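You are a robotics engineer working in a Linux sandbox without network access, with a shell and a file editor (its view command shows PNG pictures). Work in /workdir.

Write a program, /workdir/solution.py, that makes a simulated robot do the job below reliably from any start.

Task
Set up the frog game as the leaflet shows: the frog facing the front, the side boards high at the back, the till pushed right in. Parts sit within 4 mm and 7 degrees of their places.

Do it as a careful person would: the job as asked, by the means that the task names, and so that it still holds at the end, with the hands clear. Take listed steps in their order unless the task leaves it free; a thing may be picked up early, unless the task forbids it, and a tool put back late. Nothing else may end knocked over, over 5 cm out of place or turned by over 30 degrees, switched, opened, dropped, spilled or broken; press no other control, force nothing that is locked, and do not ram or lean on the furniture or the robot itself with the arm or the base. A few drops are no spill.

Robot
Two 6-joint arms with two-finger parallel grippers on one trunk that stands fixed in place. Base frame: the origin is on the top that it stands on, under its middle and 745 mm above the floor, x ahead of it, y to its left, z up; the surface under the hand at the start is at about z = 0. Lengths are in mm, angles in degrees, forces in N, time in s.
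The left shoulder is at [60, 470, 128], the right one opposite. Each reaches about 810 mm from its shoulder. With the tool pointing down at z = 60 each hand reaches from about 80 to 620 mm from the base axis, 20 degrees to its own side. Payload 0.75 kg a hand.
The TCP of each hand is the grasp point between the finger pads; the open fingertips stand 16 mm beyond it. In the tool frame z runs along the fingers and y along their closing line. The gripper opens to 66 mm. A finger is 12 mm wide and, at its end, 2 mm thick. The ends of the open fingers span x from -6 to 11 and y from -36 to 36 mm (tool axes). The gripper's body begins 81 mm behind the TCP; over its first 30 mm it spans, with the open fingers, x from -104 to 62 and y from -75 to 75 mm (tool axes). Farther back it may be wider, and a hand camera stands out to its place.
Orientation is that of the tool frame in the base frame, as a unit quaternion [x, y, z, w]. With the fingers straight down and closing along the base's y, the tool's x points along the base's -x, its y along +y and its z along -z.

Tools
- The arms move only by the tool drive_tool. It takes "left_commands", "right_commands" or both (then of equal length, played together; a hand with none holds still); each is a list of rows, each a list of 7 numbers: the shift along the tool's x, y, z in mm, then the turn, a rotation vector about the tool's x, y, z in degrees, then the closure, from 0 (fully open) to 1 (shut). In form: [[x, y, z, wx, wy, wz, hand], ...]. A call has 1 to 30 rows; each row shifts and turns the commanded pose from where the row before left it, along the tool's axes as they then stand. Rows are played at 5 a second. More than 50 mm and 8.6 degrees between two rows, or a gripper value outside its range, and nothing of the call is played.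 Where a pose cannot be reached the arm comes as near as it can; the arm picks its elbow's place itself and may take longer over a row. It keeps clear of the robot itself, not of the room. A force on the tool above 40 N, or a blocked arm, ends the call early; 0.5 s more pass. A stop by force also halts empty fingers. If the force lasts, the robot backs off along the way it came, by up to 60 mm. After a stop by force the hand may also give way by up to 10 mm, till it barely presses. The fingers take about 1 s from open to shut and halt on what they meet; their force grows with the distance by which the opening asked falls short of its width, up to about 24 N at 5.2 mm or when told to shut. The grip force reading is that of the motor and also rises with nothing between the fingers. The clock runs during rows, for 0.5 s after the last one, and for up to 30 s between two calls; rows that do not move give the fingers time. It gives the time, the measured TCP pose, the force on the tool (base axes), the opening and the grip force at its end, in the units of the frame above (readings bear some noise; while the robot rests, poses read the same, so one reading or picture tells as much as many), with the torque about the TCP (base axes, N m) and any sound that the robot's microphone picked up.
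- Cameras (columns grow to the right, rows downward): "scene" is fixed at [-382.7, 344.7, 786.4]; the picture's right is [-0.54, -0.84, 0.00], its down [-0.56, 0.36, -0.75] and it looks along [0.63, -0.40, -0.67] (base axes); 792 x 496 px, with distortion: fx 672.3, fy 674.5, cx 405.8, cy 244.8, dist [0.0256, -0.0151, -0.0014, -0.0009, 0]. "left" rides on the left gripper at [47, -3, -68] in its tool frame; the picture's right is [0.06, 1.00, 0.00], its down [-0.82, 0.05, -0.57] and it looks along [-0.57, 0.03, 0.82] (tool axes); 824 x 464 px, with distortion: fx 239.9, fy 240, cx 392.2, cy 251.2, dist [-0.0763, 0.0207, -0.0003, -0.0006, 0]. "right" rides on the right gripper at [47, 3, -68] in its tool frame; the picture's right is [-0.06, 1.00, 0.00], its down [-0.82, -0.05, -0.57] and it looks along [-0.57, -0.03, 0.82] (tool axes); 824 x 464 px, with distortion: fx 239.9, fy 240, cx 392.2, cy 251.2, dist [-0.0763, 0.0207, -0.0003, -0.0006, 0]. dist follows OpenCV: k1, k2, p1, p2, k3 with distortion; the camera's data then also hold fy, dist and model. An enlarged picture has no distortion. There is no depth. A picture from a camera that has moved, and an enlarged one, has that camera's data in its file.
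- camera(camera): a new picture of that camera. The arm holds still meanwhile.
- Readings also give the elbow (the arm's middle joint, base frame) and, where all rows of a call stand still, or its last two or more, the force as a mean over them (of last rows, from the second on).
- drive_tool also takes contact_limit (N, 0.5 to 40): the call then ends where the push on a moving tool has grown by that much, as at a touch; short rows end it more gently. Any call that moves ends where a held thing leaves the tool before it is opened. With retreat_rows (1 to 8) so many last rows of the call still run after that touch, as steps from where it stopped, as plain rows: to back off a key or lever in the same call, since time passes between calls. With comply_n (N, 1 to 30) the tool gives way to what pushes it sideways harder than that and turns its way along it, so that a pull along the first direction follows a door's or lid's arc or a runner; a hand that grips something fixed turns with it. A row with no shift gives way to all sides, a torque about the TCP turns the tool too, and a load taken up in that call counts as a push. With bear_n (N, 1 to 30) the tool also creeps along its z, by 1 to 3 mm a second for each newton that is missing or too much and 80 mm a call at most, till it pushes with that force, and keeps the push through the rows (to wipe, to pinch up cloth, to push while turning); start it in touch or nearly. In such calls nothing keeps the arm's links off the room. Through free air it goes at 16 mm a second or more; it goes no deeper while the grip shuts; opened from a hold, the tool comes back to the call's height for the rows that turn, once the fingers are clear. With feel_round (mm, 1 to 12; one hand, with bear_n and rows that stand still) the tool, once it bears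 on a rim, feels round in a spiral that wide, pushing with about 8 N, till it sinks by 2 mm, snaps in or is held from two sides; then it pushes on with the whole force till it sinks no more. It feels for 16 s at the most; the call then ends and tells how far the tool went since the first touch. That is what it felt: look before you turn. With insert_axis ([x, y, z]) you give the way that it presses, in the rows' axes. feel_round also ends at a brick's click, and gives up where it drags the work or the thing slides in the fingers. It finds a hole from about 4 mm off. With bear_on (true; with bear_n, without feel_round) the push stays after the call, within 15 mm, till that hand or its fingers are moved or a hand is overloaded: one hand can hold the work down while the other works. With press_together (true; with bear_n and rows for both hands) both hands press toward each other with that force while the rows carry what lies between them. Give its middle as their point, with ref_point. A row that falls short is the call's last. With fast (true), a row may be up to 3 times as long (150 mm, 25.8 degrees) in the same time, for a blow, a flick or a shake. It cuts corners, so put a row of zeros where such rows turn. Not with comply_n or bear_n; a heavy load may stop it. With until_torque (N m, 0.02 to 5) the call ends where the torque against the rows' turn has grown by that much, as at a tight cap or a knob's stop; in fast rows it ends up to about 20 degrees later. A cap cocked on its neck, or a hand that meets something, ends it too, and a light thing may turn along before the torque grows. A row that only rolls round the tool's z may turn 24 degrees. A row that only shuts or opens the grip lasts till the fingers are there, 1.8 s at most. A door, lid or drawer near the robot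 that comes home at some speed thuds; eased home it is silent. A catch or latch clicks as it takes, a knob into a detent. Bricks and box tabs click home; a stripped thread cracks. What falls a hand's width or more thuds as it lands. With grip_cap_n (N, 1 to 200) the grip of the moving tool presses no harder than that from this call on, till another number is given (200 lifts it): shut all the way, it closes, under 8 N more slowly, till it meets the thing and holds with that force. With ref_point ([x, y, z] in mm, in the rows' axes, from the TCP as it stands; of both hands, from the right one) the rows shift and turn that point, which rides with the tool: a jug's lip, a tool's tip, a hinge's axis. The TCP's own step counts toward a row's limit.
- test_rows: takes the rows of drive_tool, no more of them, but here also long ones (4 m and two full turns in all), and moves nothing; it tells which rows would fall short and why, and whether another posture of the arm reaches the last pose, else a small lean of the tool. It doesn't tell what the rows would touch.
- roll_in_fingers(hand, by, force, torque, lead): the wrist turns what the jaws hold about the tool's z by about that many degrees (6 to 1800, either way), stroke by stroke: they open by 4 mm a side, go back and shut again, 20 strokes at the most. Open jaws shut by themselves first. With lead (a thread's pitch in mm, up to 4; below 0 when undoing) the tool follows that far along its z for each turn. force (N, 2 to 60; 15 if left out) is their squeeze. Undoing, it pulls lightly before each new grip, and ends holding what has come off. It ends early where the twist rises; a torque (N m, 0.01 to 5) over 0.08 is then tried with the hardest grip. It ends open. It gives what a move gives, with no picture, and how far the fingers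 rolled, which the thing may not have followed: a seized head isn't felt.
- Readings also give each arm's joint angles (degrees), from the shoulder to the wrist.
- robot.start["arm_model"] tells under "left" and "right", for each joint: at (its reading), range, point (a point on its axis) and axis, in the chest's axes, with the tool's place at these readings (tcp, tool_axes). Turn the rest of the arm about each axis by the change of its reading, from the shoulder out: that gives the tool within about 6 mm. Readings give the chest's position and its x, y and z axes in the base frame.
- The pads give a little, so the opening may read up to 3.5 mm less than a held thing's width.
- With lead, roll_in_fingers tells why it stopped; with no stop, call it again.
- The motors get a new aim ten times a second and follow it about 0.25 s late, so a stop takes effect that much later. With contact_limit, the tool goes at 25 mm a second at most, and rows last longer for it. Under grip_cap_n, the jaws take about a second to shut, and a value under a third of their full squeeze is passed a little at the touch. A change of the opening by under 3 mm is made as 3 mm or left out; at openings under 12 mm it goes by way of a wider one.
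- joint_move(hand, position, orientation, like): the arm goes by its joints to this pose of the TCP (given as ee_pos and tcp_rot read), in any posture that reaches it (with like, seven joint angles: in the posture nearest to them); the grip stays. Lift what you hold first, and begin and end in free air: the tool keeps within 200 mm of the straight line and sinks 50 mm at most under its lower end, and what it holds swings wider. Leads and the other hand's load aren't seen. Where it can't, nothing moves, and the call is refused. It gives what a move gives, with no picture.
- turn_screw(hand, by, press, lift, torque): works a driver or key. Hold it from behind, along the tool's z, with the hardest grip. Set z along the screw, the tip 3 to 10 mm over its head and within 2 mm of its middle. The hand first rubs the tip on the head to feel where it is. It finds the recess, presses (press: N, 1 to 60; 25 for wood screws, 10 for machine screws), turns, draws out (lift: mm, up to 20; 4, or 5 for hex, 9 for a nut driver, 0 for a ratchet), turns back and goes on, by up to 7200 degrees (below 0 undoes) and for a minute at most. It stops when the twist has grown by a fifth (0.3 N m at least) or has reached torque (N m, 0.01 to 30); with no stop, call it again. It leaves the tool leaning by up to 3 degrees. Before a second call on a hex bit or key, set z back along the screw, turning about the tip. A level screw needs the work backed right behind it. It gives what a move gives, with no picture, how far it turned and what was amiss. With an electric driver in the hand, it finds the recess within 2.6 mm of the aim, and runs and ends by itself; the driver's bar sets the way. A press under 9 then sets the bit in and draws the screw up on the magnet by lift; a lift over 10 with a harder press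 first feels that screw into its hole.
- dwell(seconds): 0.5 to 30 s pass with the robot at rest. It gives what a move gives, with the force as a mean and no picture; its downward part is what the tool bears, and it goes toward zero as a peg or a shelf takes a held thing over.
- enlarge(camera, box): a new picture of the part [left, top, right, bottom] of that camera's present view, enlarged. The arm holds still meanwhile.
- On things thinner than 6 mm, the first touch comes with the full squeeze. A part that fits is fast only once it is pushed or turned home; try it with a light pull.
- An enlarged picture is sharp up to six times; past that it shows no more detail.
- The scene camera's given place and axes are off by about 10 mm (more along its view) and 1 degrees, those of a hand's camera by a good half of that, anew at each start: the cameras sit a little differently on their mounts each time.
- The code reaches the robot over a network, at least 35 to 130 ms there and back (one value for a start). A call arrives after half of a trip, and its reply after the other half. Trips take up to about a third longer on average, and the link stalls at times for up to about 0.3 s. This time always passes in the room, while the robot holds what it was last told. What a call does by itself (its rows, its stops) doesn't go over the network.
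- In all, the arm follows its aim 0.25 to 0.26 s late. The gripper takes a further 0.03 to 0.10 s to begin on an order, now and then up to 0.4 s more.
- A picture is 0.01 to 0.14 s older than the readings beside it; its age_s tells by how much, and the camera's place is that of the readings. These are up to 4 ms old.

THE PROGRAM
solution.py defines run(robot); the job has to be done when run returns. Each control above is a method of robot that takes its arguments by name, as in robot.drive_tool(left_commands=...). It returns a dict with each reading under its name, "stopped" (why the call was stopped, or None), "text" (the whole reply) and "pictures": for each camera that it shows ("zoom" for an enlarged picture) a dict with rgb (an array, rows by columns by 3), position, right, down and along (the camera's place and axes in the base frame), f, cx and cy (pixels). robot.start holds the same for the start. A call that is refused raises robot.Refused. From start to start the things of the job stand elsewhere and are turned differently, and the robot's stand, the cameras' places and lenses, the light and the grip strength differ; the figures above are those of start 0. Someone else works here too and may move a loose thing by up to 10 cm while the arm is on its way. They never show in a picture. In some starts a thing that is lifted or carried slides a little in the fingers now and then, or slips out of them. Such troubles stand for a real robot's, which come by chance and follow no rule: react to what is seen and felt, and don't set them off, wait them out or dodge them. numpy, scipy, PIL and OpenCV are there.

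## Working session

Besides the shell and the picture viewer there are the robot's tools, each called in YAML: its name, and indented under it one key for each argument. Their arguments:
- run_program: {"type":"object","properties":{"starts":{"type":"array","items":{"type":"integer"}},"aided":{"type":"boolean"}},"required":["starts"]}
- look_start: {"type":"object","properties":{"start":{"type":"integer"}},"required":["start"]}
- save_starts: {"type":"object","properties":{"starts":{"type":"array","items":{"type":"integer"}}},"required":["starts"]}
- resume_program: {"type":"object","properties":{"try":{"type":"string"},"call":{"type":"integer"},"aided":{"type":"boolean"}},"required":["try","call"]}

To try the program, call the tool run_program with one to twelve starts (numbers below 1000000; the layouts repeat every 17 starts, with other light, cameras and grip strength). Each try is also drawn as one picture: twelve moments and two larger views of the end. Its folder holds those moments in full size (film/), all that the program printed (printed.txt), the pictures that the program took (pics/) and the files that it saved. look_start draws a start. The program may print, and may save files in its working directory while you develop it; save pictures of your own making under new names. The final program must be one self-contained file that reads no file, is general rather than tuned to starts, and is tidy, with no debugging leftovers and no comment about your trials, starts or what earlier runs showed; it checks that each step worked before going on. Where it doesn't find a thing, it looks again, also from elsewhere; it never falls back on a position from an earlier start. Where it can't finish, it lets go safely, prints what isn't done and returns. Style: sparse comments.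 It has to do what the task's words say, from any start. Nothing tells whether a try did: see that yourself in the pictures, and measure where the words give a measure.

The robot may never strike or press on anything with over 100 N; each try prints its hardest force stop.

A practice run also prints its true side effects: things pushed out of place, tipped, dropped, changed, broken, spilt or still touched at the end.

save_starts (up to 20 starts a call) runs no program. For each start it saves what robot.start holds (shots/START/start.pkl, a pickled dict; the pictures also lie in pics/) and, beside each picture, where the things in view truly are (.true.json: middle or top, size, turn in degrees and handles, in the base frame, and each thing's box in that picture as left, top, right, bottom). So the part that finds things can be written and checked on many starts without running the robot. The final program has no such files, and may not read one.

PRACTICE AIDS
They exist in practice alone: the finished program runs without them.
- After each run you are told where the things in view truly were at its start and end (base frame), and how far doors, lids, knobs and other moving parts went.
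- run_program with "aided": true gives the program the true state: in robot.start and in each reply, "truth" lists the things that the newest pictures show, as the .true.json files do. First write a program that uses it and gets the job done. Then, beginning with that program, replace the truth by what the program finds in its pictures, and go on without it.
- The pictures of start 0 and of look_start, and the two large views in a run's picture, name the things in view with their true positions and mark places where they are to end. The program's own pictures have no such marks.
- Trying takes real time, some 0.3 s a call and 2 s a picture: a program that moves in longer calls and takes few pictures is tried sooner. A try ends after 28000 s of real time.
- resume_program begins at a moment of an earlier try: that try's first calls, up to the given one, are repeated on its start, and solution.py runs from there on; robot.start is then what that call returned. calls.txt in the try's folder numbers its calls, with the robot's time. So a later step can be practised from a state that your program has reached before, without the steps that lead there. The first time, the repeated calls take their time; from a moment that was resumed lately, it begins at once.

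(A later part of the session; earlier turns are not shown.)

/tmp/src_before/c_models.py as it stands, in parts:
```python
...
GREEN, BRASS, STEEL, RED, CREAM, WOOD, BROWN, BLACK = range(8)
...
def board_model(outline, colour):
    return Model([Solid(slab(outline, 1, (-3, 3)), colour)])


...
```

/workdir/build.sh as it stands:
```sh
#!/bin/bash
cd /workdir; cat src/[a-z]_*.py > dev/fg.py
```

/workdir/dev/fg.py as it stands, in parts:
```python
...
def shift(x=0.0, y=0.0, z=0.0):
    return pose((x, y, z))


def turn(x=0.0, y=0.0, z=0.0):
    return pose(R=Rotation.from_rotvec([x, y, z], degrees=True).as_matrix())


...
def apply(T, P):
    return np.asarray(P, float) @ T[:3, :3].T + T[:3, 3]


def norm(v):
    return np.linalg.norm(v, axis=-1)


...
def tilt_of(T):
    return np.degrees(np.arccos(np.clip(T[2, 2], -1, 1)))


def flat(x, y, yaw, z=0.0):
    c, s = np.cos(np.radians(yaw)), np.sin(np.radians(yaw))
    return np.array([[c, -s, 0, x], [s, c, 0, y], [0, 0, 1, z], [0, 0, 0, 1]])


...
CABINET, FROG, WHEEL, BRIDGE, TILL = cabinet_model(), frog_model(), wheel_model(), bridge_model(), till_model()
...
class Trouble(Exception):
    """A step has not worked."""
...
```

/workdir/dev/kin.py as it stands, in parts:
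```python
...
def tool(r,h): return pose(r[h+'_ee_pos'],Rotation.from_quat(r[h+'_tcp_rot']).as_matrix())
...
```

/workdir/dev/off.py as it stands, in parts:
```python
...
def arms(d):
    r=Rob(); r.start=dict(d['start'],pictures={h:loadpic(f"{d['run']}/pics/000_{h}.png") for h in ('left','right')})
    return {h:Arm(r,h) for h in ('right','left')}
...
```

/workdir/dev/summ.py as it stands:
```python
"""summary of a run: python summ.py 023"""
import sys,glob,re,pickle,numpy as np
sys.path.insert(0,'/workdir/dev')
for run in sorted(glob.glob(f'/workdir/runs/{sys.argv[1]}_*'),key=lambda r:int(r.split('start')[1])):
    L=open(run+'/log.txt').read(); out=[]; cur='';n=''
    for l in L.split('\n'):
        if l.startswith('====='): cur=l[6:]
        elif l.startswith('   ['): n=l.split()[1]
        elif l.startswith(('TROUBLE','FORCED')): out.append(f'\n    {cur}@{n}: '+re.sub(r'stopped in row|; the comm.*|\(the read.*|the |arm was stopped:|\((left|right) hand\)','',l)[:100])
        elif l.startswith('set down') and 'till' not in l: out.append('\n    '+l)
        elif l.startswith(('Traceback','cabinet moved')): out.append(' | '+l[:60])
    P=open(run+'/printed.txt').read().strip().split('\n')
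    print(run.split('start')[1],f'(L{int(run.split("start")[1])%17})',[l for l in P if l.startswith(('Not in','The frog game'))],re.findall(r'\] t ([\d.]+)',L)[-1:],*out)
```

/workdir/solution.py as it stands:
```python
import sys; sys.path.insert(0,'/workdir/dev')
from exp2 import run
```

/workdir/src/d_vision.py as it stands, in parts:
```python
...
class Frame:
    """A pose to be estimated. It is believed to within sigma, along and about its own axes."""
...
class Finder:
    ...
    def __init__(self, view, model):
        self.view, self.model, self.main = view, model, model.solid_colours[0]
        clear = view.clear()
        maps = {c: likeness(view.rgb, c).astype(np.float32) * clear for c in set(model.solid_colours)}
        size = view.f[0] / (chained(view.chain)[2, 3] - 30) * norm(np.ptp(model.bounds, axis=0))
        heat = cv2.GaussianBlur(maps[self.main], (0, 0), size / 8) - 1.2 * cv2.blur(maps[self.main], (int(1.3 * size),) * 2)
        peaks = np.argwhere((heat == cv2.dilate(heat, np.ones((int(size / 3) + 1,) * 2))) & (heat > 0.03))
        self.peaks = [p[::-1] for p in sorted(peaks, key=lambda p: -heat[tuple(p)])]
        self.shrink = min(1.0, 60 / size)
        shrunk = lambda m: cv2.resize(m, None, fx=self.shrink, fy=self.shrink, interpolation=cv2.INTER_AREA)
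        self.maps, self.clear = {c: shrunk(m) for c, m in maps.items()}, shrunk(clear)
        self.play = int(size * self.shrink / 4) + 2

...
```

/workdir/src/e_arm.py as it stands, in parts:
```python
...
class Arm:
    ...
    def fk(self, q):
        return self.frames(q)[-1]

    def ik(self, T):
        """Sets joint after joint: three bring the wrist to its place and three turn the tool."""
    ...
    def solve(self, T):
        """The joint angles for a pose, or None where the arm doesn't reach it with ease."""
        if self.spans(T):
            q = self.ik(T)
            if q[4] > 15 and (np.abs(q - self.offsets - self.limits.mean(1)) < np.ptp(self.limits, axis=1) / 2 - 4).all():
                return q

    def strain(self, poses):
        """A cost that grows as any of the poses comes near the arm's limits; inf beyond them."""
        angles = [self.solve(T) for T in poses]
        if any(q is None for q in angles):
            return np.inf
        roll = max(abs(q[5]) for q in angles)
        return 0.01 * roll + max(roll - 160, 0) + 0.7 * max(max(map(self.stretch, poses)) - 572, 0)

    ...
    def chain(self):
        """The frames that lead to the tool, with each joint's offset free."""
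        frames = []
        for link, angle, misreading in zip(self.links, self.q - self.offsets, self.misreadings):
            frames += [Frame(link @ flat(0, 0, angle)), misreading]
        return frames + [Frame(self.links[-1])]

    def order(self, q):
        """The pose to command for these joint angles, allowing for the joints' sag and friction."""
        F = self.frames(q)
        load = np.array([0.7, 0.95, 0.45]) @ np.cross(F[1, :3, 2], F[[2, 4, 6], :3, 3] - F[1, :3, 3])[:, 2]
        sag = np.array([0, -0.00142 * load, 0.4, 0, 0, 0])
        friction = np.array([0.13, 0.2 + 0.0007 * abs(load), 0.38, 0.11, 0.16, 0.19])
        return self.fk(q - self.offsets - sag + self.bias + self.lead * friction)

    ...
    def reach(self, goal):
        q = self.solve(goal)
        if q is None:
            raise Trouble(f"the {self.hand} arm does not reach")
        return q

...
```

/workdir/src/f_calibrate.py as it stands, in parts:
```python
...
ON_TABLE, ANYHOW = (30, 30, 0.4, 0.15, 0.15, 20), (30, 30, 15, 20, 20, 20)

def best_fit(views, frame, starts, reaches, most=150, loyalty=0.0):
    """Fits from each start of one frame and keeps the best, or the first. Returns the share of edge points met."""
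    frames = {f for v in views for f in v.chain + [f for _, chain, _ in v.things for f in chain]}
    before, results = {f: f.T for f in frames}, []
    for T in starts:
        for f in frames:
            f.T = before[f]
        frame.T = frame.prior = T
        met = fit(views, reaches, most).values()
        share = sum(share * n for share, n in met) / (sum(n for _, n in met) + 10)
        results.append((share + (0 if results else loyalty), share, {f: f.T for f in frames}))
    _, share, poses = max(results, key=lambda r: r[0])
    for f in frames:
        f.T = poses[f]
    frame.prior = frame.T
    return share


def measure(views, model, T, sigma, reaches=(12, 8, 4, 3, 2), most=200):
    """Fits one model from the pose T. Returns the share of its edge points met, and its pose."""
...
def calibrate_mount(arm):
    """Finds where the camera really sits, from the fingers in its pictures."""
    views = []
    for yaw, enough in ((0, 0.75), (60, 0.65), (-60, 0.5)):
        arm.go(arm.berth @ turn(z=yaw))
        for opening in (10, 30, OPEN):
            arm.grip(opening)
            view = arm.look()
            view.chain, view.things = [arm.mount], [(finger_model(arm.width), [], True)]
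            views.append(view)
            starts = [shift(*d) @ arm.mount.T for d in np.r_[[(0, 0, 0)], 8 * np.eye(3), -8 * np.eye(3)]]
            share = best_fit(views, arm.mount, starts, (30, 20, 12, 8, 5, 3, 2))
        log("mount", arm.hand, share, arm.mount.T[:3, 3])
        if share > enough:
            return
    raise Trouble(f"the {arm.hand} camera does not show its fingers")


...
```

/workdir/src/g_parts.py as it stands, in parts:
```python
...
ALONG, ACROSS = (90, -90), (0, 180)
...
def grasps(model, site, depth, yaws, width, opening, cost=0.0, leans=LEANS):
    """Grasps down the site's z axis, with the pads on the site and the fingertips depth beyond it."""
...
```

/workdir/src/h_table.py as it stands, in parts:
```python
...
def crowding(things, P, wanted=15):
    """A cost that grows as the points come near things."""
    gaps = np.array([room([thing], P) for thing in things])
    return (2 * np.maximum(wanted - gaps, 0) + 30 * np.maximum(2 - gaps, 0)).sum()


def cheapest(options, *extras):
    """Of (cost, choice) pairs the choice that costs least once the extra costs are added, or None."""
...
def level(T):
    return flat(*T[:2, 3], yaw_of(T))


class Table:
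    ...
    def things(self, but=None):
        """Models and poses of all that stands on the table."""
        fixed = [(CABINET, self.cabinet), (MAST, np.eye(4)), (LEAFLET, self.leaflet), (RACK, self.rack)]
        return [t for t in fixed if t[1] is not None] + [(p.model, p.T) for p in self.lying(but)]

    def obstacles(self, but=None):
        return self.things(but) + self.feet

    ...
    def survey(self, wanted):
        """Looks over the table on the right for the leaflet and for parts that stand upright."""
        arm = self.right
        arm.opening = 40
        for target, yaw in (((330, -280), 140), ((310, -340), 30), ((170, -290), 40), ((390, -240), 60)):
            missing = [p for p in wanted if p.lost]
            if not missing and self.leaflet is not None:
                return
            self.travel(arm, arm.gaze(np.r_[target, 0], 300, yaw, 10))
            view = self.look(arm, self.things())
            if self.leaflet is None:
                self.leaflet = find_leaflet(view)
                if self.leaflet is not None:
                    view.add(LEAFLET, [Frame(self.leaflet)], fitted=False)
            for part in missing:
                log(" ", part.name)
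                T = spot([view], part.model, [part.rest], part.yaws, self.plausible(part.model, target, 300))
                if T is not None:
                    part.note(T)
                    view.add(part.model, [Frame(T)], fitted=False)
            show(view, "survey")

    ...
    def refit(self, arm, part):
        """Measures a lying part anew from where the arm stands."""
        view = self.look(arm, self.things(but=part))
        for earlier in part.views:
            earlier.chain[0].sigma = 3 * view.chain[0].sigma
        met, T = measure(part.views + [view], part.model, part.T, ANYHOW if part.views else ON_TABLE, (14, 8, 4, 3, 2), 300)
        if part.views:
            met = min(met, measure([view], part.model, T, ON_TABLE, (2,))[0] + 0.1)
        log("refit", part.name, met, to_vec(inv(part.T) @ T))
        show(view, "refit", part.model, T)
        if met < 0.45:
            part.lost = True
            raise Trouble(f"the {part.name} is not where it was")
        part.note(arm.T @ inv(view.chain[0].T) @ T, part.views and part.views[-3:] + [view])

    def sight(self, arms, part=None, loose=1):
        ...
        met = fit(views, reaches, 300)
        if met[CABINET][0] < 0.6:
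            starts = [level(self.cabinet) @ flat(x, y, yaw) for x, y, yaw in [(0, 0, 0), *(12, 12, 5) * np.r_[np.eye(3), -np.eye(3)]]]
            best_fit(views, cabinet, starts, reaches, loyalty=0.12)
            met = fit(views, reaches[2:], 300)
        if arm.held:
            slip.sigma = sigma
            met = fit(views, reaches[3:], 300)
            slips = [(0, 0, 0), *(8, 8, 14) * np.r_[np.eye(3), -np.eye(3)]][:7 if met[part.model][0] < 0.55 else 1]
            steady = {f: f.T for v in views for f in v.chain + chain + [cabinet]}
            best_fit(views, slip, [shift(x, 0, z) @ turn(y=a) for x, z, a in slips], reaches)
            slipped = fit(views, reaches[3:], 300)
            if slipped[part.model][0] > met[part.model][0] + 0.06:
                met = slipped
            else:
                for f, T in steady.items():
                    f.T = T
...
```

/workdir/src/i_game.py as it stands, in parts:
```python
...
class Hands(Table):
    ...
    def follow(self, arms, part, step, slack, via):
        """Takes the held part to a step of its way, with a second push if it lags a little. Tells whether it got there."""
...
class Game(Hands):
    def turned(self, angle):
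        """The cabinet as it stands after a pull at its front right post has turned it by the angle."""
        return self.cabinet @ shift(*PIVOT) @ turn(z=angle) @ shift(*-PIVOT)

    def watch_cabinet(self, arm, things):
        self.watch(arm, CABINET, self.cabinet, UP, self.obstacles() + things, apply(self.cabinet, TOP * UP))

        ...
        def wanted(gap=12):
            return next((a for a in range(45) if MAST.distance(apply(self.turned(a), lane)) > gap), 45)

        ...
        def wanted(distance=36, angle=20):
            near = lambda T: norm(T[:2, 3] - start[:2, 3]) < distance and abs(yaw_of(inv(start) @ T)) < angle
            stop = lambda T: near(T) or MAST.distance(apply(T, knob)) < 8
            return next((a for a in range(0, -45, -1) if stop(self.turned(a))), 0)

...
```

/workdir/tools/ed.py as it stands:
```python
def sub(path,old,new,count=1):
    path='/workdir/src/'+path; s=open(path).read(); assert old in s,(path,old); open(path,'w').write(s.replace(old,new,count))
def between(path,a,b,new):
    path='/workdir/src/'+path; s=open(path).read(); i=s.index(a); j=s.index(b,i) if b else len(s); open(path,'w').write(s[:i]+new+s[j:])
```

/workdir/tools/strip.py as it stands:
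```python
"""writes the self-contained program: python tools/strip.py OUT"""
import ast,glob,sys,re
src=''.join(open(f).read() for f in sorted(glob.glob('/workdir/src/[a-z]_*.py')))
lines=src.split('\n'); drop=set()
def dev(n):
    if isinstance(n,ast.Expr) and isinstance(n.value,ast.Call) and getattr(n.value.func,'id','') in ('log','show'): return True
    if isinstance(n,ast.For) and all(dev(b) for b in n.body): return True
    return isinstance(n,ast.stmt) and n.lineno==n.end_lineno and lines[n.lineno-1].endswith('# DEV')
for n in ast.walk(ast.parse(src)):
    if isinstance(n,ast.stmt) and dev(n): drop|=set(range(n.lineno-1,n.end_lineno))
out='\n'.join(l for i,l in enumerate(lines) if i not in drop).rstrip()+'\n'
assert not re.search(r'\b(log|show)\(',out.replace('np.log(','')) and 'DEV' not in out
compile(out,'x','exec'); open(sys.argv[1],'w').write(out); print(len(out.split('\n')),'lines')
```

```bash
cd /workdir/dev; python summ.py 033 | cut -c1-130
```

```text
548 (L4) ['Not in place: paddle wheel, right bridge, back board, right side board, till'] ['1010.5'] 
    frog@96: TROUBLE TOPPLED frog 
    left bridge@167: TROUBLE left bridge is not where it was 
    left bridge@189: TROUBLE TOPPLED left bridge 
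    set down left bridge 9 [ 409.55 -185.85   31.62] 
    right bridge@288: TROUBLE TOPPLED right bridge 
    right bridge@330: TROUBLE right bridge is not where it was 
    right bridge@353: TROUBLE right bridge is not where it was 
    right bridge@375: TROUBLE right bridge is not where it was 
    right bridge@398: TROUBLE right bridge is not where it was 
    right bridge@420: TROUBLE right bridge is not where it was 
    set down left side board 39 [393.34 428.93  43.38] 
    left side board@434: TROUBLE TOPPLED board
550 (L6) ['Not in place: paddle wheel, back board, right side board, till'] ['1582.2'] 
    frog@101: TROUBLE TOPPLED frog 
    frog@127: TROUBLE frog is not where it was 
    set down frog 78 [ 318.77 -433.31   39.26] 
    set down frog 21 [ 317.2  -440.63   23.16] 
    left bridge@243: TROUBLE TOPPLED left bridge 
    set down left bridge 78 [ 326.68 -291.02   27.46] 
    set down left bridge 81 [ 322.46 -421.37   23.18] 
    set down left bridge 78 [ 326.36 -418.48   28.13] 
    left bridge@347: TROUBLE left bridge is not where it was 
    set down left bridge 39 [ 320.55 -429.15   27.7 ] 
    set down left bridge 39 [ 323.26 -425.94   31.15] 
    set down left bridge 39 [ 320.27 -429.69   25.98] 
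    right bridge@508: TROUBLE TOPPLED right bridge 
    right bridge@533: TROUBLE right bridge is not where it was 
    set down right bridge 18 [ 260.76 -428.04   31.25] 
    set down left side board 39 [346.65 455.75  41.92] 
    left side board@625: TROUBLE TOPPLED board 
    left side board@657: TROUBLE left side board is not where it was 
    left side board@680: TROUBLE left   7 : held thing left tool
552 (L8) ['Not in place: paddle wheel, left bridge, back board, right side board, till'] ['2163.9'] 
    frog@105: TROUBLE TOPPLED frog 
    left bridge@192: TROUBLE TOPPLED left bridge 
    left bridge@292: TROUBLE left bridge was not found 
    left bridge@383: TROUBLE left bridge was not found 
    left bridge@476: TROUBLE left bridge was not found 
    left bridge@566: TROUBLE left bridge was not found 
    left bridge@657: TROUBLE left bridge was not found 
    right bridge@671: TROUBLE TOPPLED right bridge 
    right bridge@704: TROUBLE right bridge is not where it was 
    set down right bridge 99 [ 319.54 -416.49   65.54] 
    right bridge@748: TROUBLE right bridge is not where it was 
    set down right bridge 69 [ 319.78 -428.48   69.08] 
    set down right bridge 99 [ 410.76 -198.67   61.54] 
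    set down right bridge 99 [ 377.6  -225.92   23.33] 
    set down right bridge 60 [ 320.76 -425.51   32.54] 
    right bridge@871: TROUBLE right bridge is not where it was 
    set down right bridge 18 [ 410.21 -218.08   32.42] 
    set down left side board 39 [321.44 397.42  43.04] 
    left side board@975: TROUBLE TOPPLED board
555 (L11) ['Not in place: paddle wheel, left bridge, back board, right side board, till'] ['1158.2'] 
    frog@100: TROUBLE TOPPLED frog 
    left bridge@172: TROUBLE TOPPLED left bridge 
    left bridge@197: TROUBLE left bridge is not where it was 
    left bridge@217: TROUBLE left bridge is not where it was 
    left bridge@240: TROUBLE right arm has no free way 
    left bridge@255: TROUBLE right arm has no free way 
    set down left bridge 51 [ 377.86 -314.02   26.35] 
    left bridge@300: TROUBLE left bridge is not where it was 
    right bridge@314: TROUBLE TOPPLED right bridge 
    set down right bridge 108 [ 410.29 -431.86   22.23] 
    right bridge@345: TROUBLE right   24 : held thing left tool 
    right bridge@371: TROUBLE right bridge is not where it was 
    right bridge@390: TROUBLE right bridge is not where it was 
    set down right bridge 18 [ 350.86 -368.62   33.24] 
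    set down left side board 39 [303.7  437.67  43.5 ] 
    left side board@484: TROUBLE TOPPLED board
557 (L13) ['Not in place: paddle wheel, back board, right side board, till'] ['1018.6'] 
    frog@110: TROUBLE TOPPLED frog 
    set down frog 3 [ 298.3  -300.08   16.76] 
    left bridge@207: TROUBLE TOPPLED left bridge 
    left bridge@231: TROUBLE left bridge is not where it was 
    set down left bridge 9 [ 349.16 -435.02   32.42] 
    left bridge@300: TROUBLE left bridge is not where it should be 
    set down left bridge 0 [ 320.02 -214.51   30.59] 
    right bridge@367: TROUBLE TOPPLED right bridge 
    set down left side board 39 [439.31 397.91  42.99] 
    left side board@441: TROUBLE TOPPLED board
560 (L16) ['Not in place: paddle wheel, right bridge, back board, right side board, till'] ['1831.0'] 
    frog@97: TROUBLE TOPPLED frog 
    set down frog 57 [ 408.69 -185.49   37.38] 
    set down frog 39 [ 346.37 -438.57   29.17] 
    left bridge@222: TROUBLE TOPPLED left bridge 
    left bridge@251: TROUBLE left bridge is not where it was 
    left bridge@273: TROUBLE left bridge is not where it was 
    set down left bridge 27 [ 380.28 -428.41   33.04] 
    right bridge@367: TROUBLE TOPPLED right bridge 
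    right bridge@467: TROUBLE right bridge was not found 
    right bridge@503: TROUBLE right bridge is not where it was 
    right bridge@596: TROUBLE right bridge was not found 
    right bridge@689: TROUBLE right bridge was not found 
    right bridge@781: TROUBLE right bridge was not found 
    set down left side board 39 [450.41 414.09  43.09] 
    left side board@794: TROUBLE TOPPLED board
561 (L0) ['Not in place: paddle wheel, left bridge, right bridge, back board, right side board, till'] ['1573.4'] 
    frog@97: TROUBLE TOPPLED frog 
    frog@124: TROUBLE frog is not where it was 
    left bridge@192: TROUBLE TOPPLED left bridge 
    left bridge@220: TROUBLE right   5 : held thing left tool 
    left bridge@243: TROUBLE left bridge is not where it was 
    left bridge@262: TROUBLE left bridge is not where it was 
    set down left bridge 9 [ 288.56 -336.3    32.07] 
    left bridge@284: TROUBLE right   7 : held thing left tool 
    left bridge@340: TROUBLE left bridge is not where it should be 
    set down left bridge 0 [ 289.73 -217.6    32.67] 
    right bridge@361: TROUBLE TOPPLED right bridge 
    right bridge@458: TROUBLE right bridge was not found 
    set down right bridge 60 [ 354.37 -373.     24.29] 
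    right bridge@510: TROUBLE right bridge is not where it was 
    set down right bridge 39 [ 324.02 -342.57   31.39] 
    set down right bridge 30 [ 322.63 -341.88   32.84] 
    right bridge@580: TROUBLE right bridge is not where it was 
    set down right bridge 30 [ 322.08 -341.55   31.35] 
    right bridge@626: TROUBLE right bridge is not where it was 
    set down right bridge 30 [ 322.62 -342.01   31.93] 
    right bridge@672: TROUBLE right bridge is not where it was 
    set down left side board 39 [388.48 412.38  41.99] 
    left side board@687: TROUBLE TOPPLED board
563 (L2) ['Not in place: paddle wheel, left bridge, back board, right side board, till'] ['1228.4'] 
    frog@97: TROUBLE TOPPLED frog 
    left bridge@173: TROUBLE left bridge is not where it was 
    left bridge@195: TROUBLE TOPPLED left bridge 
    left bridge@224: TROUBLE right   7 : held thing left tool 
    set down left bridge 99 [ 362.45 -285.63   65.11] 
    left bridge@271: TROUBLE left bridge is not where it was 
    left bridge@289: TROUBLE left bridge is not where it was 
    set down left bridge 78 [ 284.96 -247.81   68.78] 
    left bridge@331: TROUBLE left bridge is not where it was 
    right bridge@346: TROUBLE TOPPLED right bridge 
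    right bridge@371: TROUBLE right bridge is not where it was 
    right bridge@389: TROUBLE right bridge is not where it was 
    right bridge@407: TROUBLE right bridge is not where it was 
    right bridge@429: TROUBLE right   6 : held thing left tool 
    set down right bridge 18 [ 321.32 -432.07   31.42] 
    set down left side board 39 [380.04 462.2   43.04] 
    left side board@524: TROUBLE TOPPLED board
```

```bash
cd /workdir/runs; for r in 033_*; do grep -A2 "^refit.*bridge" $r/log.txt | grep -v "^--" | awk -v r=${r:9} '/^refit/{l=$0} /^   \[/{if (l!="") {split(l,a," "); if (a[4]<0.55) print r,$2,l; l=""}}' ; done | cut -c1-100
```

```text
548 167 refit left bridge 0.0 [0. 0. 0. 0. 0. 0.]
548 330 refit right bridge 0.37 [-1.09  0.08 -0.86  0.    1.06 -0.01]
548 349 refit right bridge 0.51 [ 2.06  0.19 -0.63  0.04 -0.21 -0.  ]
548 353 refit right bridge 0.33 [ 0.14 -0.04 -0.4   0.01  0.14  0.02]
548 372 refit right bridge 0.49 [ 0.31  0.15 -0.51  0.03  0.02 -0.01]
548 375 refit right bridge 0.35 [-0.15  0.01 -0.13  0.01  0.1   0.01]
548 394 refit right bridge 0.45 [ 0.35  0.15 -0.56  0.03 -0.02 -0.01]
548 398 refit right bridge 0.36 [-0.11  0.01 -0.03  0.03 -0.02  0.01]
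548 417 refit right bridge 0.5 [ 0.09  0.1  -0.39  0.02  0.89 -0.01]
548 420 refit right bridge 0.36 [ 0.45  0.11 -0.47  0.04 -0.85  0.  ]
550 297 refit left bridge 0.51 [-1.26  1.49 -1.39 -0.15 -0.    0.16]
550 347 refit left bridge 0.38 [ 0.07 -1.26  1.23  1.1   0.13 -3.59]
550 368 refit left bridge 0.54 [-0.82  0.14 -0.97  0.01  0.28  0.02]
550 372 refit left bridge 0.45 [ 0.36  0.15  0.17  0.01 -0.03  0.  ]
550 402 refit left bridge 0.54 [-0.11  0.28 -0.64 -0.01 -0.09 -0.01]
550 405 refit left bridge 0.5 [-0.29  0.17 -0.29 -0.01 -0.07 -0.  ]
550 429 refit left bridge 0.45 [-0.01  0.17 -0.22  0.   -0.04 -0.01]
550 533 refit right bridge 0.38 [-0.86  0.    1.26  0.01 -0.09  0.03]
552 704 refit right bridge 0.41 [ 0.74  0.    0.03 -0.01 -0.02 -0.09]
552 748 refit right bridge 0.44 [-2.82 -0.3   2.82 -1.49 -0.   -1.49]
552 768 refit right bridge 0.53 [-0.67  1.06  0.62  1.88 -0.    1.86]
552 851 refit right bridge 0.54 [ 0.21  0.08 -0.29 -0.02  0.02 -0.  ]
552 871 refit right bridge 0.45 [ 1.51 -0.09 -0.69 -0.03 -0.05  0.  ]
555 197 refit left bridge 0.39 [-0.08 -0.09  0.61  0.01  0.26 -0.  ]
555 217 refit left bridge 0.23 [-1.79 -0.03  1.19 -0.    6.28  0.  ]
555 275 refit left bridge 0.51 [-0.87 -0.05 -2.88  0.01  0.56 -0.01]
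555 278 refit left bridge 0.48 [-0.24 -0.1  -0.38 -0.01 -0.46 -0.  ]
555 300 refit left bridge 0.33 [ 1.27  0.15 -0.78  0.02  0.27  0.01]
555 371 refit right bridge 0.37 [ 0.98 -0.14 -1.11 -0.02  0.15  0.  ]
555 390 refit right bridge 0.4 [ 1.34  0.16 -0.82  0.03 -0.26 -0.  ]
557 231 refit left bridge 0.32 [-3.28 -0.19 -1.51 -0.01 -0.12 -0.01]
557 254 refit left bridge 0.51 [-0.58 -0.1  -0.21 -0.   -0.23 -0.01]
560 248 refit left bridge 0.47 [ 0.7  -0.09 -2.92 -0.01  0.22 -0.01]
560 251 refit left bridge 0.39 [-0.36 -0.   -0.33 -0.01  0.01 -0.  ]
560 270 refit left bridge 0.51 [-0.68  0.11 -2.21  0.02  0.29 -0.  ]
560 273 refit left bridge 0.42 [ 0.18 -0.04 -0.57  0.   -0.46 -0.  ]
560 503 refit right bridge 0.16 [-1.59 -0.03  0.73  0.    1.34 -0.  ]
561 243 refit left bridge 0.44 [-1.97  0.78 -1.53  2.1  -1.63  2.58]
561 262 refit left bridge 0.21 [-2.44  0.1  -2.54  0.01  2.89 -0.  ]
561 510 refit right bridge 0.43 [ 2.47  5.57  1.03 10.35 -3.12 -3.07]
561 533 refit right bridge 0.52 [ 0.07  0.01  0.44  0.01 -0.03  0.  ]
561 580 refit right bridge 0.29 [-0.39  0.9  -0.07  2.85 -0.47 -0.5 ]
561 626 refit right bridge 0.41 [-0.22 -0.61 -1.1  -0.61  0.86 -4.77]
561 672 refit right bridge 0.37 [ 0.13 -4.15 -1.88 -8.09  0.02 -3.12]
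563 173 refit left bridge 0.05 [-1.21 -4.25 -0.    0.   -0.   -1.94]
563 221 refit left bridge 0.51 [-4.39  2.73 -0.41  0.32 -2.89 -0.17]
563 271 refit left bridge 0.27 [ 3.05  1.83 -0.47  0.16 -0.01  1.02]
563 289 refit left bridge 0.42 [ 0.76  1.48 -0.1  -0.1  -0.01 -0.68]
563 331 refit left bridge 0.42 [ 3.97  2.52 -4.64  0.9  -1.62 -0.14]
563 371 refit right bridge 0.33 [-0.34  0.04  1.4   0.02 -0.73  0.  ]
563 389 refit right bridge 0.38 [-0.87  0.05  0.91  0.02 -0.09 -0.01]
563 407 refit right bridge 0.28 [-0.83 -0.    1.    0.01 -0.96 -0.01]
```

```bash
cd /workdir/runs; for s in 552 560 561; do echo == $s; awk '/^=====/{cur=$0} /^  spot/{if (cur ~ /bridge/ && $0 !~ /spot \[\]/) sp=$0; else sp=""} /^   \[.* find/{if (sp!="") {print $2, cur, sp; sp=""}}' 033_start$s/log.txt | sed 's/array//g; s/ \+/ /g; s/=====//' | cut -c1-175 | awk 'NR<=22' | grep -v "spot \[(0\.\|spot \[(1\.[012]"; done
```

```text
== 552
210  left bridge spot [(1.34, ([ 273., -473., 21.]), 82, 110), (1.32, ([ 273., -473., 22.]), 82, 110), (1.32, ([ 273., -473., 21.]), 82, 110), (1.3, ([ 273., -473., 20.]), 81,
288  left bridge spot [(1.32, ([161., 458., 34.]), 88, 135), (1.27, ([161., 444., 34.]), 90, 135), (1.19, ([160., 459., 38.]), 90, 171), (1.19, ([160., 442., 34.]), 89, 135)]
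393  left bridge spot [(1.3, ([ 273., -473., 21.]), 81, 108), (0.99, ([ 272., -475., 9.]), 44, 90)]
486  left bridge spot [(1.35, ([ 273., -473., 22.]), 81, 110), (1.31, ([ 273., -473., 22.]), 81, 110), (0.83, ([ 273., -476., 9.]), 46, 90), (0.78, ([ 272., -476., 9.]), 43, 9
689  right bridge spot [(2.07, ([ 56., -323., 38.]), 52, 171), (2.04, ([ 56., -323., 38.]), 52, 171), (2.0, ([ 56., -323., 38.]), 52, 171), (1.9, ([ 56., -324., 34.]), 60, 166
716  right bridge spot [(2.29, ([ 56., -325., 38.]), 52, 171), (2.24, ([ 56., -324., 38.]), 53, 171), (2.06, ([ 58., -326., 33.]), 58, 166), (2.03, ([ 57., -326., 33.]), 57, 1
== 560
240  left bridge spot [(1.66, ([ 367., -289., 9.]), 170, 90), (1.61, ([ 367., -289., 9.]), -10, 90), (1.4, ([ 367., -289., 11.]), 155, 86), (1.4, ([ 367., -289., 10.]), -24, 8
262  left bridge spot [(1.99, ([ 367., -289., 9.]), -10, 90), (1.95, ([ 367., -289., 9.]), 169, 90), (1.69, ([ 367., -290., 14.]), -21, 91), (1.67, ([ 367., -290., 12.]), 158,
284  left bridge spot [(1.93, ([ 367., -290., 9.]), -10, 90), (1.92, ([ 367., -290., 9.]), 170, 90), (1.56, ([ 367., -290., 13.]), -22, 90), (1.56, ([ 367., -290., 13.]), 158,
307  left bridge spot [(2.18, ([ 382., -432., -0.]), 170, 0), (2.18, ([ 382., -432., -0.]), 170, 0), (2.18, ([ 382., -432., -0.]), 170, 0), (2.17, ([ 381., -432., -0.]), 170, 
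385  right bridge spot [(1.3, ([ 612., -261., 34.]), -1, 135), (1.29, ([ 577., -262., 38.]), 1, 171), (1.26, ([ 452., -281., 9.]), 139, 90), (1.25, ([ 444., -277., 22.]), 18, 
486  right bridge spot [(1.36, ([ 444., -277., 27.]), 13, 118), (1.32, ([ 444., -277., 27.]), 13, 118), (1.21, ([ 453., -280., 9.]), 142, 90), (1.19, ([ 453., -280., 9.]), 141
494  right bridge spot [(1.48, ([ 456., -279., 9.]), 136, 90), (1.47, ([ 456., -278., 9.]), 136, 90), (1.34, ([ 456., -279., 9.]), 136, 90), (1.3, ([ 452., -276., 9.]), 153, 9
531  right bridge spot [(1.33, ([ 454., -283., 9.]), 139, 90), (1.22, ([ 454., -285., 9.]), 130, 90), (1.2, ([ 454., -285., 9.]), 130, 90), (1.18, ([ 454., -284., 13.]), 147, 
623  right bridge spot [(1.31, ([ 455., -277., 9.]), 140, 90), (1.28, ([ 461., -288., 9.]), 80, 90), (1.26, ([ 455., -277., 9.]), 141, 90), (1.26, ([ 461., -289., 9.]), 81, 90
== 561
209  left bridge spot [(1.81, ([ 271., -274., 6.]), 94, 79), (1.8, ([ 271., -274., 6.]), 94, 79), (1.78, ([ 271., -274., 6.]), 94, 79), (1.77, ([ 271., -275., 6.]), 94, 79)]
235  left bridge spot [(1.55, ([ 287., -264., 17.]), 164, 106), (1.52, ([ 289., -263., 9.]), 159, 90), (1.51, ([ 287., -264., 17.]), 164, 105), (1.51, ([ 289., -263., 9.]), 15
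254  left bridge spot [(1.76, ([ 287., -264., 9.]), 156, 90), (1.76, ([ 287., -264., 9.]), 156, 90), (1.53, ([ 287., -264., 7.]), 155, 91), (1.51, ([ 287., -264., 8.]), 155, 9
273  left bridge spot [(1.5, ([ 290., -266., 9.]), 155, 90), (1.45, ([ 291., -265., 9.]), 155, 90), (1.26, ([ 290., -264., 8.]), 168, 84), (1.26, ([ 290., -264., 7.]), 171, 84
301  left bridge spot [(2.01, ([ 190., -200., -0.]), 40, 0), (2.01, ([ 190., -200., -0.]), 40, 0), (2.0, ([ 190., -200., -0.]), 40, 0), (1.69, ([ 190., -200., -1.]), 40, 1)]
377  right bridge spot [(1.32, ([ 394., -503., 12.]), 57, 73), (1.3, ([ 394., -503., 12.]), 56, 74), (1.25, ([ 399., -505., 9.]), 58, 90), (1.1, ([ 398., -505., 9.]), 60, 90)]
385  right bridge spot [(1.41, ([ 394., -503., 11.]), 64, 78), (1.35, ([ 394., -503., 11.]), 64, 78), (1.27, ([ 396., -502., 9.]), 56, 90), (1.26, ([ 396., -503., 9.]), 58, 90
393  right bridge spot [(1.32, ([ 393., -503., 9.]), 55, 90), (1.28, ([ 399., -506., 1.]), 58, 62), (0.98, ([ 428., -491., 38.]), 136, 171), (0.97, ([ 399., -505., -2.]), 56, 
468  right bridge spot [(1.42, ([ 400., -507., -3.]), 57, 66), (1.28, ([ 396., -506., 9.]), 59, 90), (1.14, ([ 434., -389., 34.]), 89, 135), (1.14, ([ 434., -379., 34.]), 88, 
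476  right bridge spot [(1.48, ([ 394., -503., 9.]), 55, 90), (1.38, ([ 398., -506., 1.]), 55, 69), (1.37, ([ 433., -367., 34.]), 86, 135), (0.9, ([ 154., -435., 38.]), 112, 1
501  right bridge spot [(1.83, ([ 344., -370., 4.]), 68, 74), (1.8, ([ 344., -370., 4.]), 68, 75), (1.77, ([ 343., -369., 9.]), 58, 90), (1.75, ([ 343., -369., 9.]), 58, 90)]
521  right bridge spot [(1.71, ([ 344., -370., 9.]), 57, 90), (1.69, ([ 344., -370., 9.]), 57, 90), (1.68, ([ 344., -370., 9.]), 66, 82), (1.57, ([ 344., -370., 8.]), 66, 82)]
546  right bridge spot [(1.71, ([ 316., -337., 9.]), 54, 90), (1.68, ([ 319., -338., -2.]), 57, 74), (1.67, ([ 316., -337., 9.]), 54, 90), (1.6, ([ 316., -337., 8.]), 64, 83)]
571  right bridge spot [(1.75, ([ 322., -338., 1.]), 63, 72), (1.72, ([ 322., -338., 1.]), 62, 69), (1.69, ([ 321., -337., 9.]), 53, 90), (1.67, ([ 321., -337., 9.]), 53, 90)]
592  right bridge spot [(1.88, ([ 321., -337., 9.]), 54, 90), (1.88, ([ 321., -337., 9.]), 54, 90), (1.63, ([ 322., -338., 4.]), 62, 80), (1.61, ([ 323., -339., 1.]), 53, 76)]
617  right bridge spot [(1.65, ([ 320., -338., 5.]), 64, 78), (1.63, ([ 318., -338., 9.]), 53, 90), (1.52, ([ 321., -337., 9.]), 52, 90), (1.47, ([ 319., -338., 11.]), 60, 79)
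638  right bridge spot [(1.81, ([ 319., -337., 9.]), 53, 90), (1.74, ([ 319., -337., 9.]), 53, 90), (1.71, ([ 320., -338., 3.]), 62, 74), (1.51, ([ 319., -338., 8.]), 59, 73)]
663  right bridge spot [(1.73, ([ 323., -335., 2.]), 60, 68), (1.71, ([ 323., -335., 1.]), 61, 70), (1.67, ([ 322., -334., 9.]), 52, 90), (1.62, ([ 322., -334., 9.]), 53, 90)]
```

```bash
cd /workdir; cat > /tmp/p.py <<'E'
from ed import *
sub('h_table.py','''        if met < 0.45:
            part.lost = True
            raise Trouble(f"the {part.name} is not where it was")''','''        # Of a bridge on its side little shows but the upper rim.
        if met < (0.28 if part.model is BRIDGE and tilt_of(T) > 30 else 0.45):
            part.lost = True
            raise Trouble(f"the {part.name} is not where it was")''')
E
PYTHONPATH=tools python /tmp/p.py; ./build.sh; python tools/strip.py /tmp/s.py; awk 'length>120{print FNR": "$0}' /tmp/s.py; python -m pyflakes /tmp/s.py 2>&1 | head
```

```text
1861 lines
338: BACK = board_model([(s * x, z) for s in (-1, 1) for x, z in ((118, 0), (118, 75), (90, 97), (45, 111), (0, 115))], CREAM)
577:         heat = cv2.GaussianBlur(maps[self.main], (0, 0), size / 8) - 1.2 * cv2.blur(maps[self.main], (int(1.3 * size),) * 2)
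721:             if q[4] > 15 and (np.abs(q - self.offsets - self.limits.mean(1)) < np.ptp(self.limits, axis=1) / 2 - 4).all():
805:         poses = [self.command] + [self.order(q) for q in path[(len(path) - 1) % (len(path) // 30 + 1)::len(path) // 30 + 1]]
962:         if guesses and best_fit([view], cabinet, guesses + [T @ turn(z=180) for T in guesses], (25, 15, 10, 6, 3, 2)) > 0.55:
1063:     tilted = lambda x, z, up=15, aside=0: shift(end + x, 0, z) @ turn(0, *np.degrees([up, aside]) / end / 2) @ shift(-end)
1087:     part.passing = choice + grasps(BRIDGE, shift(z=20), 6, ALONG, 45, 62, 20, np.outer((-1, 1), range(60, 111, 10)).flat)
1195:                 new.append(shift(*random.uniform((-70, -70, 0), (70, 70, 120))) @ arm.fk(q) @ turn(*random.normal(0, 12, 3)))
1320:         for target, yaw in (((290, 240), -50), ((290, 260), 130), ((400, 280), -40), ((180, 250), -20), ((300, 380), 90)):
1344:                 if part not in self.boards and any(norm((T - rest)[2] * (30, 30, 30, 1)) < 1.5 for rest in part.tumbles):
1367:         met, T = measure(part.views + [view], part.model, part.T, ANYHOW if part.views else ON_TABLE, (14, 8, 4, 3, 2), 300)
1379:         tool, cabinet = views[0].chain[0], Frame(level(self.cabinet), (2 * loose, 2 * loose, 0.3, 0.05, 0.05, 0.7 * loose))
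1405:             starts = [level(self.cabinet) @ flat(x, y, yaw) for x, y, yaw in [(0, 0, 0), *(12, 12, 5) * np.r_[np.eye(3), -np.eye(3)]]]
1533:         goal = cheapest(options, lambda G: arm.strain([G, shift(z=70) @ G]), lambda G: crowding(things, apply(G, body), 40))
1550:         options = [(0.1 * z + 0.03 * abs(y) + 0.03 * abs(abs(yaw) - 90) + 0.7 * abs(roll), flat(x, y, yaw, z) @ turn(x=roll))
1582:         """Takes the held part to a step of its way, with a second push if it lags a little. Tells whether it got there."""
1609:             done = all(self.follow(arms, part, step, 6.5 if step is steps[-1] else 4.4, part.feeling * (step is steps[-2]))
1622:         watch = lambda: self.watch(arms[1], part.model, T, tool[:3, 1], self.obstacles() + things + arm.things(), target)
1700:         self.watch_cabinet(self.left, [t for a in (0, wanted()) for t in arm.things(arm.reach(self.turned(a) @ grasp.T))]
python3.13: No module named pyflakes
```

```bash
cd /workdir; cat > /tmp/p.py <<'E'
from ed import *
sub('c_models.py','''BACK = board_model([(s * x, z) for s in (-1, 1) for x, z in ((118, 0), (118, 75), (90, 97), (45, 111), (0, 115))], CREAM)''',
'''ARCH = ((118, 0), (118, 75), (90, 97), (45, 111), (0, 115))
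BACK = board_model([(s * x, z) for s in (-1, 1) for x, z in ARCH], CREAM)''')
sub('d_vision.py','''        heat = cv2.GaussianBlur(maps[self.main], (0, 0), size / 8) - 1.2 * cv2.blur(maps[self.main], (int(1.3 * size),) * 2)
''','''        main = maps[model.solid_colours[0]]
        heat = cv2.GaussianBlur(main, (0, 0), size / 8) - 1.2 * cv2.blur(main, (int(1.3 * size),) * 2)
''')
sub('d_vision.py','self.view, self.model, self.main = view, model, model.solid_colours[0]','self.view, self.model = view, model')
sub('e_arm.py','''            q = self.ik(T)
            if q[4] > 15 and (np.abs(q - self.offsets - self.limits.mean(1)) < np.ptp(self.limits, axis=1) / 2 - 4).all():
''','''            q, (low, high) = self.ik(T), self.limits.T + self.offsets
            if q[4] > 15 and ((q > low + 4) & (q < high - 4)).all():
''')
sub('e_arm.py','''        poses = [self.command] + [self.order(q) for q in path[(len(path) - 1) % (len(path) // 30 + 1)::len(path) // 30 + 1]]
''','''        stride = len(path) // 30 + 1
        poses = [self.command] + [self.order(q) for q in path[(len(path) - 1) % stride::stride]]
''')
sub('f_calibrate.py','''        if guesses and best_fit([view], cabinet, guesses + [T @ turn(z=180) for T in guesses], (25, 15, 10, 6, 3, 2)) > 0.55:
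''','''        guesses += [T @ turn(z=180) for T in guesses]
        if guesses and best_fit([view], cabinet, guesses, (25, 15, 10, 6, 3, 2)) > 0.55:
''')
sub('g_parts.py','''    tilted = lambda x, z, up=15, aside=0: shift(end + x, 0, z) @ turn(0, *np.degrees([up, aside]) / end / 2) @ shift(-end)
''','''
    def tilted(x, z, up=15, aside=0):
        return shift(end + x, 0, z) @ turn(0, *np.degrees([up, aside]) / (2 * end)) @ shift(-end)

''')
sub('g_parts.py','''    part.passing = choice + grasps(BRIDGE, shift(z=20), 6, ALONG, 45, 62, 20, np.outer((-1, 1), range(60, 111, 10)).flat)
''','''    sideways = [s * lean for s in (-1, 1) for lean in range(60, 111, 10)]
    part.passing = choice + grasps(BRIDGE, shift(z=20), 6, ALONG, 45, 62, 20, sideways)
''')
sub('h_table.py','''                new.append(shift(*random.uniform((-70, -70, 0), (70, 70, 120))) @ arm.fk(q) @ turn(*random.normal(0, 12, 3)))
''','''                T = shift(*random.uniform((-70, -70, 0), (70, 70, 120))) @ arm.fk(q)
                new.append(T @ turn(*random.normal(0, 12, 3)))
''')
sub('h_table.py','''        for target, yaw in (((290, 240), -50), ((290, 260), 130), ((400, 280), -40), ((180, 250), -20), ((300, 380), 90)):
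''','''        for *target, yaw in ((290, 240, -50), (290, 260, 130), (400, 280, -40), (180, 250, -20), (300, 380, 90)):
''')
sub('h_table.py','''for target, yaw in (((330, -280), 140), ((310, -340), 30), ((170, -290), 40), ((390, -240), 60)):''','''for *target, yaw in ((330, -280, 140), (310, -340, 30), (170, -290, 40), (390, -240, 60)):''')
sub('h_table.py','''                if part not in self.boards and any(norm((T - rest)[2] * (30, 30, 30, 1)) < 1.5 for rest in part.tumbles):
''','''                on_table = any(norm((T - rest)[2] * (30, 30, 30, 1)) < 1.5 for rest in part.tumbles)
                if on_table and part not in self.boards:
''')
sub('h_table.py','''        met, T = measure(part.views + [view], part.model, part.T, ANYHOW if part.views else ON_TABLE, (14, 8, 4, 3, 2), 300)
''','''        sigma = ANYHOW if part.views else ON_TABLE
        met, T = measure(part.views + [view], part.model, part.T, sigma, (14, 8, 4, 3, 2), 300)
''')
sub('h_table.py','''        tool, cabinet = views[0].chain[0], Frame(level(self.cabinet), (2 * loose, 2 * loose, 0.3, 0.05, 0.05, 0.7 * loose))
''','''        tool = views[0].chain[0]
        cabinet = Frame(level(self.cabinet), (2 * loose, 2 * loose, 0.3, 0.05, 0.05, 0.7 * loose))
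''')
sub('h_table.py','''            starts = [level(self.cabinet) @ flat(x, y, yaw) for x, y, yaw in [(0, 0, 0), *(12, 12, 5) * np.r_[np.eye(3), -np.eye(3)]]]
''','''            starts = [level(self.cabinet) @ flat(*move) for move in star(12, 12, 5)]
''')
sub('h_table.py','''slips = [(0, 0, 0), *(8, 8, 14) * np.r_[np.eye(3), -np.eye(3)]][:7 if met[part.model][0] < 0.55 else 1]''','''slips = star(8, 8, 14)[:7 if met[part.model][0] < 0.55 else 1]''')
sub('f_calibrate.py','''for d in np.r_[[(0, 0, 0)], 8 * np.eye(3), -8 * np.eye(3)]]''','''for d in star(8, 8, 8)]''')
sub('f_calibrate.py','''def best_fit(''','''def star(*steps):
    """No step at all, then one of these either way along each of three axes."""
    return np.r_[[(0, 0, 0)], np.diag(steps), -np.diag(steps)]


def best_fit(''')
sub('i_game.py','''        goal = cheapest(options, lambda G: arm.strain([G, shift(z=70) @ G]), lambda G: crowding(things, apply(G, body), 40))
''','''        goal = cheapest(options, lambda G: arm.strain([G, shift(z=70) @ G]),
                        lambda G: crowding(things, apply(G, body), 40))
''')
sub('i_game.py','''        options = [(0.1 * z + 0.03 * abs(y) + 0.03 * abs(abs(yaw) - 90) + 0.7 * abs(roll), flat(x, y, yaw, z) @ turn(x=roll))
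''','''        options = [(0.1 * z + 0.03 * abs(y) + 0.03 * abs(abs(yaw) - 90) + 0.7 * abs(roll),
                    flat(x, y, yaw, z) @ turn(x=roll))
''')
sub('i_game.py','''"""Takes the held part to a step of its way, with a second push if it lags a little. Tells whether it got there."""''','''"""Takes the held part to a step of its way, with a second push if it lags. Tells whether it got there."""''')
sub('i_game.py','''            done = all(self.follow(arms, part, step, 6.5 if step is steps[-1] else 4.4, part.feeling * (step is steps[-2]))
                       for step in steps)
''','''            done = all(self.follow(arms, part, step, 6.5 if step is steps[-1] else 4.4,
                                   part.feeling if step is steps[-2] else ()) for step in steps)
''')
sub('i_game.py','''        watch = lambda: self.watch(arms[1], part.model, T, tool[:3, 1], self.obstacles() + things + arm.things(), target)
''','''
        def watch():
            self.watch(arms[1], part.model, T, tool[:3, 1], self.obstacles() + things + arm.things(), target)

''')
sub('i_game.py','''        self.watch_cabinet(self.left, [t for a in (0, wanted()) for t in arm.things(arm.reach(self.turned(a) @ grasp.T))]
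                           + arm.things())
''','''        pulling = [t for angle in (0, wanted()) for t in arm.things(arm.reach(self.turned(angle) @ grasp.T))]
        self.watch_cabinet(self.left, pulling + arm.things())
''')
E
PYTHONPATH=tools python /tmp/p.py; ./build.sh; grep -n "self.main" src/*.py; python tools/strip.py /tmp/s.py; awk 'length>120{print FNR": "$0}' /tmp/s.py; cp dev/shim.py solution.py; cd dev; (timeout 500 python sim.py 0 2>&1 | tail -8 & timeout 500 python sim.py 1 2>&1 | tail -8; wait) | cut -c1-150
```

```text
1883 lines
    path = self.route(arm, arm.reach(goal)) or next(self.ways(arm, arm.reach(goal)), None)
           ~~~~~~~~~~^^^^^^^^^^^^^^^^^^^^^^
  File "/workdir/dev/fg.py", line 1243, in route
    return next(filter(arm.admits, self.ways(arm, goal)), None)
  File "/workdir/dev/fg.py", line 812, in admits
    return "every row is in reach" in self.robot.test_rows(**{self.hand + "_commands": rows})["text"]
                                      ^^^^^^^^^^^^^^^^^^^^
AttributeError: 'Fake' object has no attribute 'test_rows'
    path = self.route(arm, arm.reach(goal)) or next(self.ways(arm, arm.reach(goal)), None)
           ~~~~~~~~~~^^^^^^^^^^^^^^^^^^^^^^
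  File "/workdir/dev/fg.py", line 1243, in route
    return next(filter(arm.admits, self.ways(arm, goal)), None)
  File "/workdir/dev/fg.py", line 812, in admits
    return "every row is in reach" in self.robot.test_rows(**{self.hand + "_commands": rows})["text"]
                                      ^^^^^^^^^^^^^^^^^^^^
AttributeError: 'Fake' object has no attribute 'test_rows'
```

```bash
cd /workdir; cp -r src dev/bak/src_ctx10b; cat solution.py
```

```text
import sys; sys.path.insert(0,'/workdir/dev')
from rec import main as run
```

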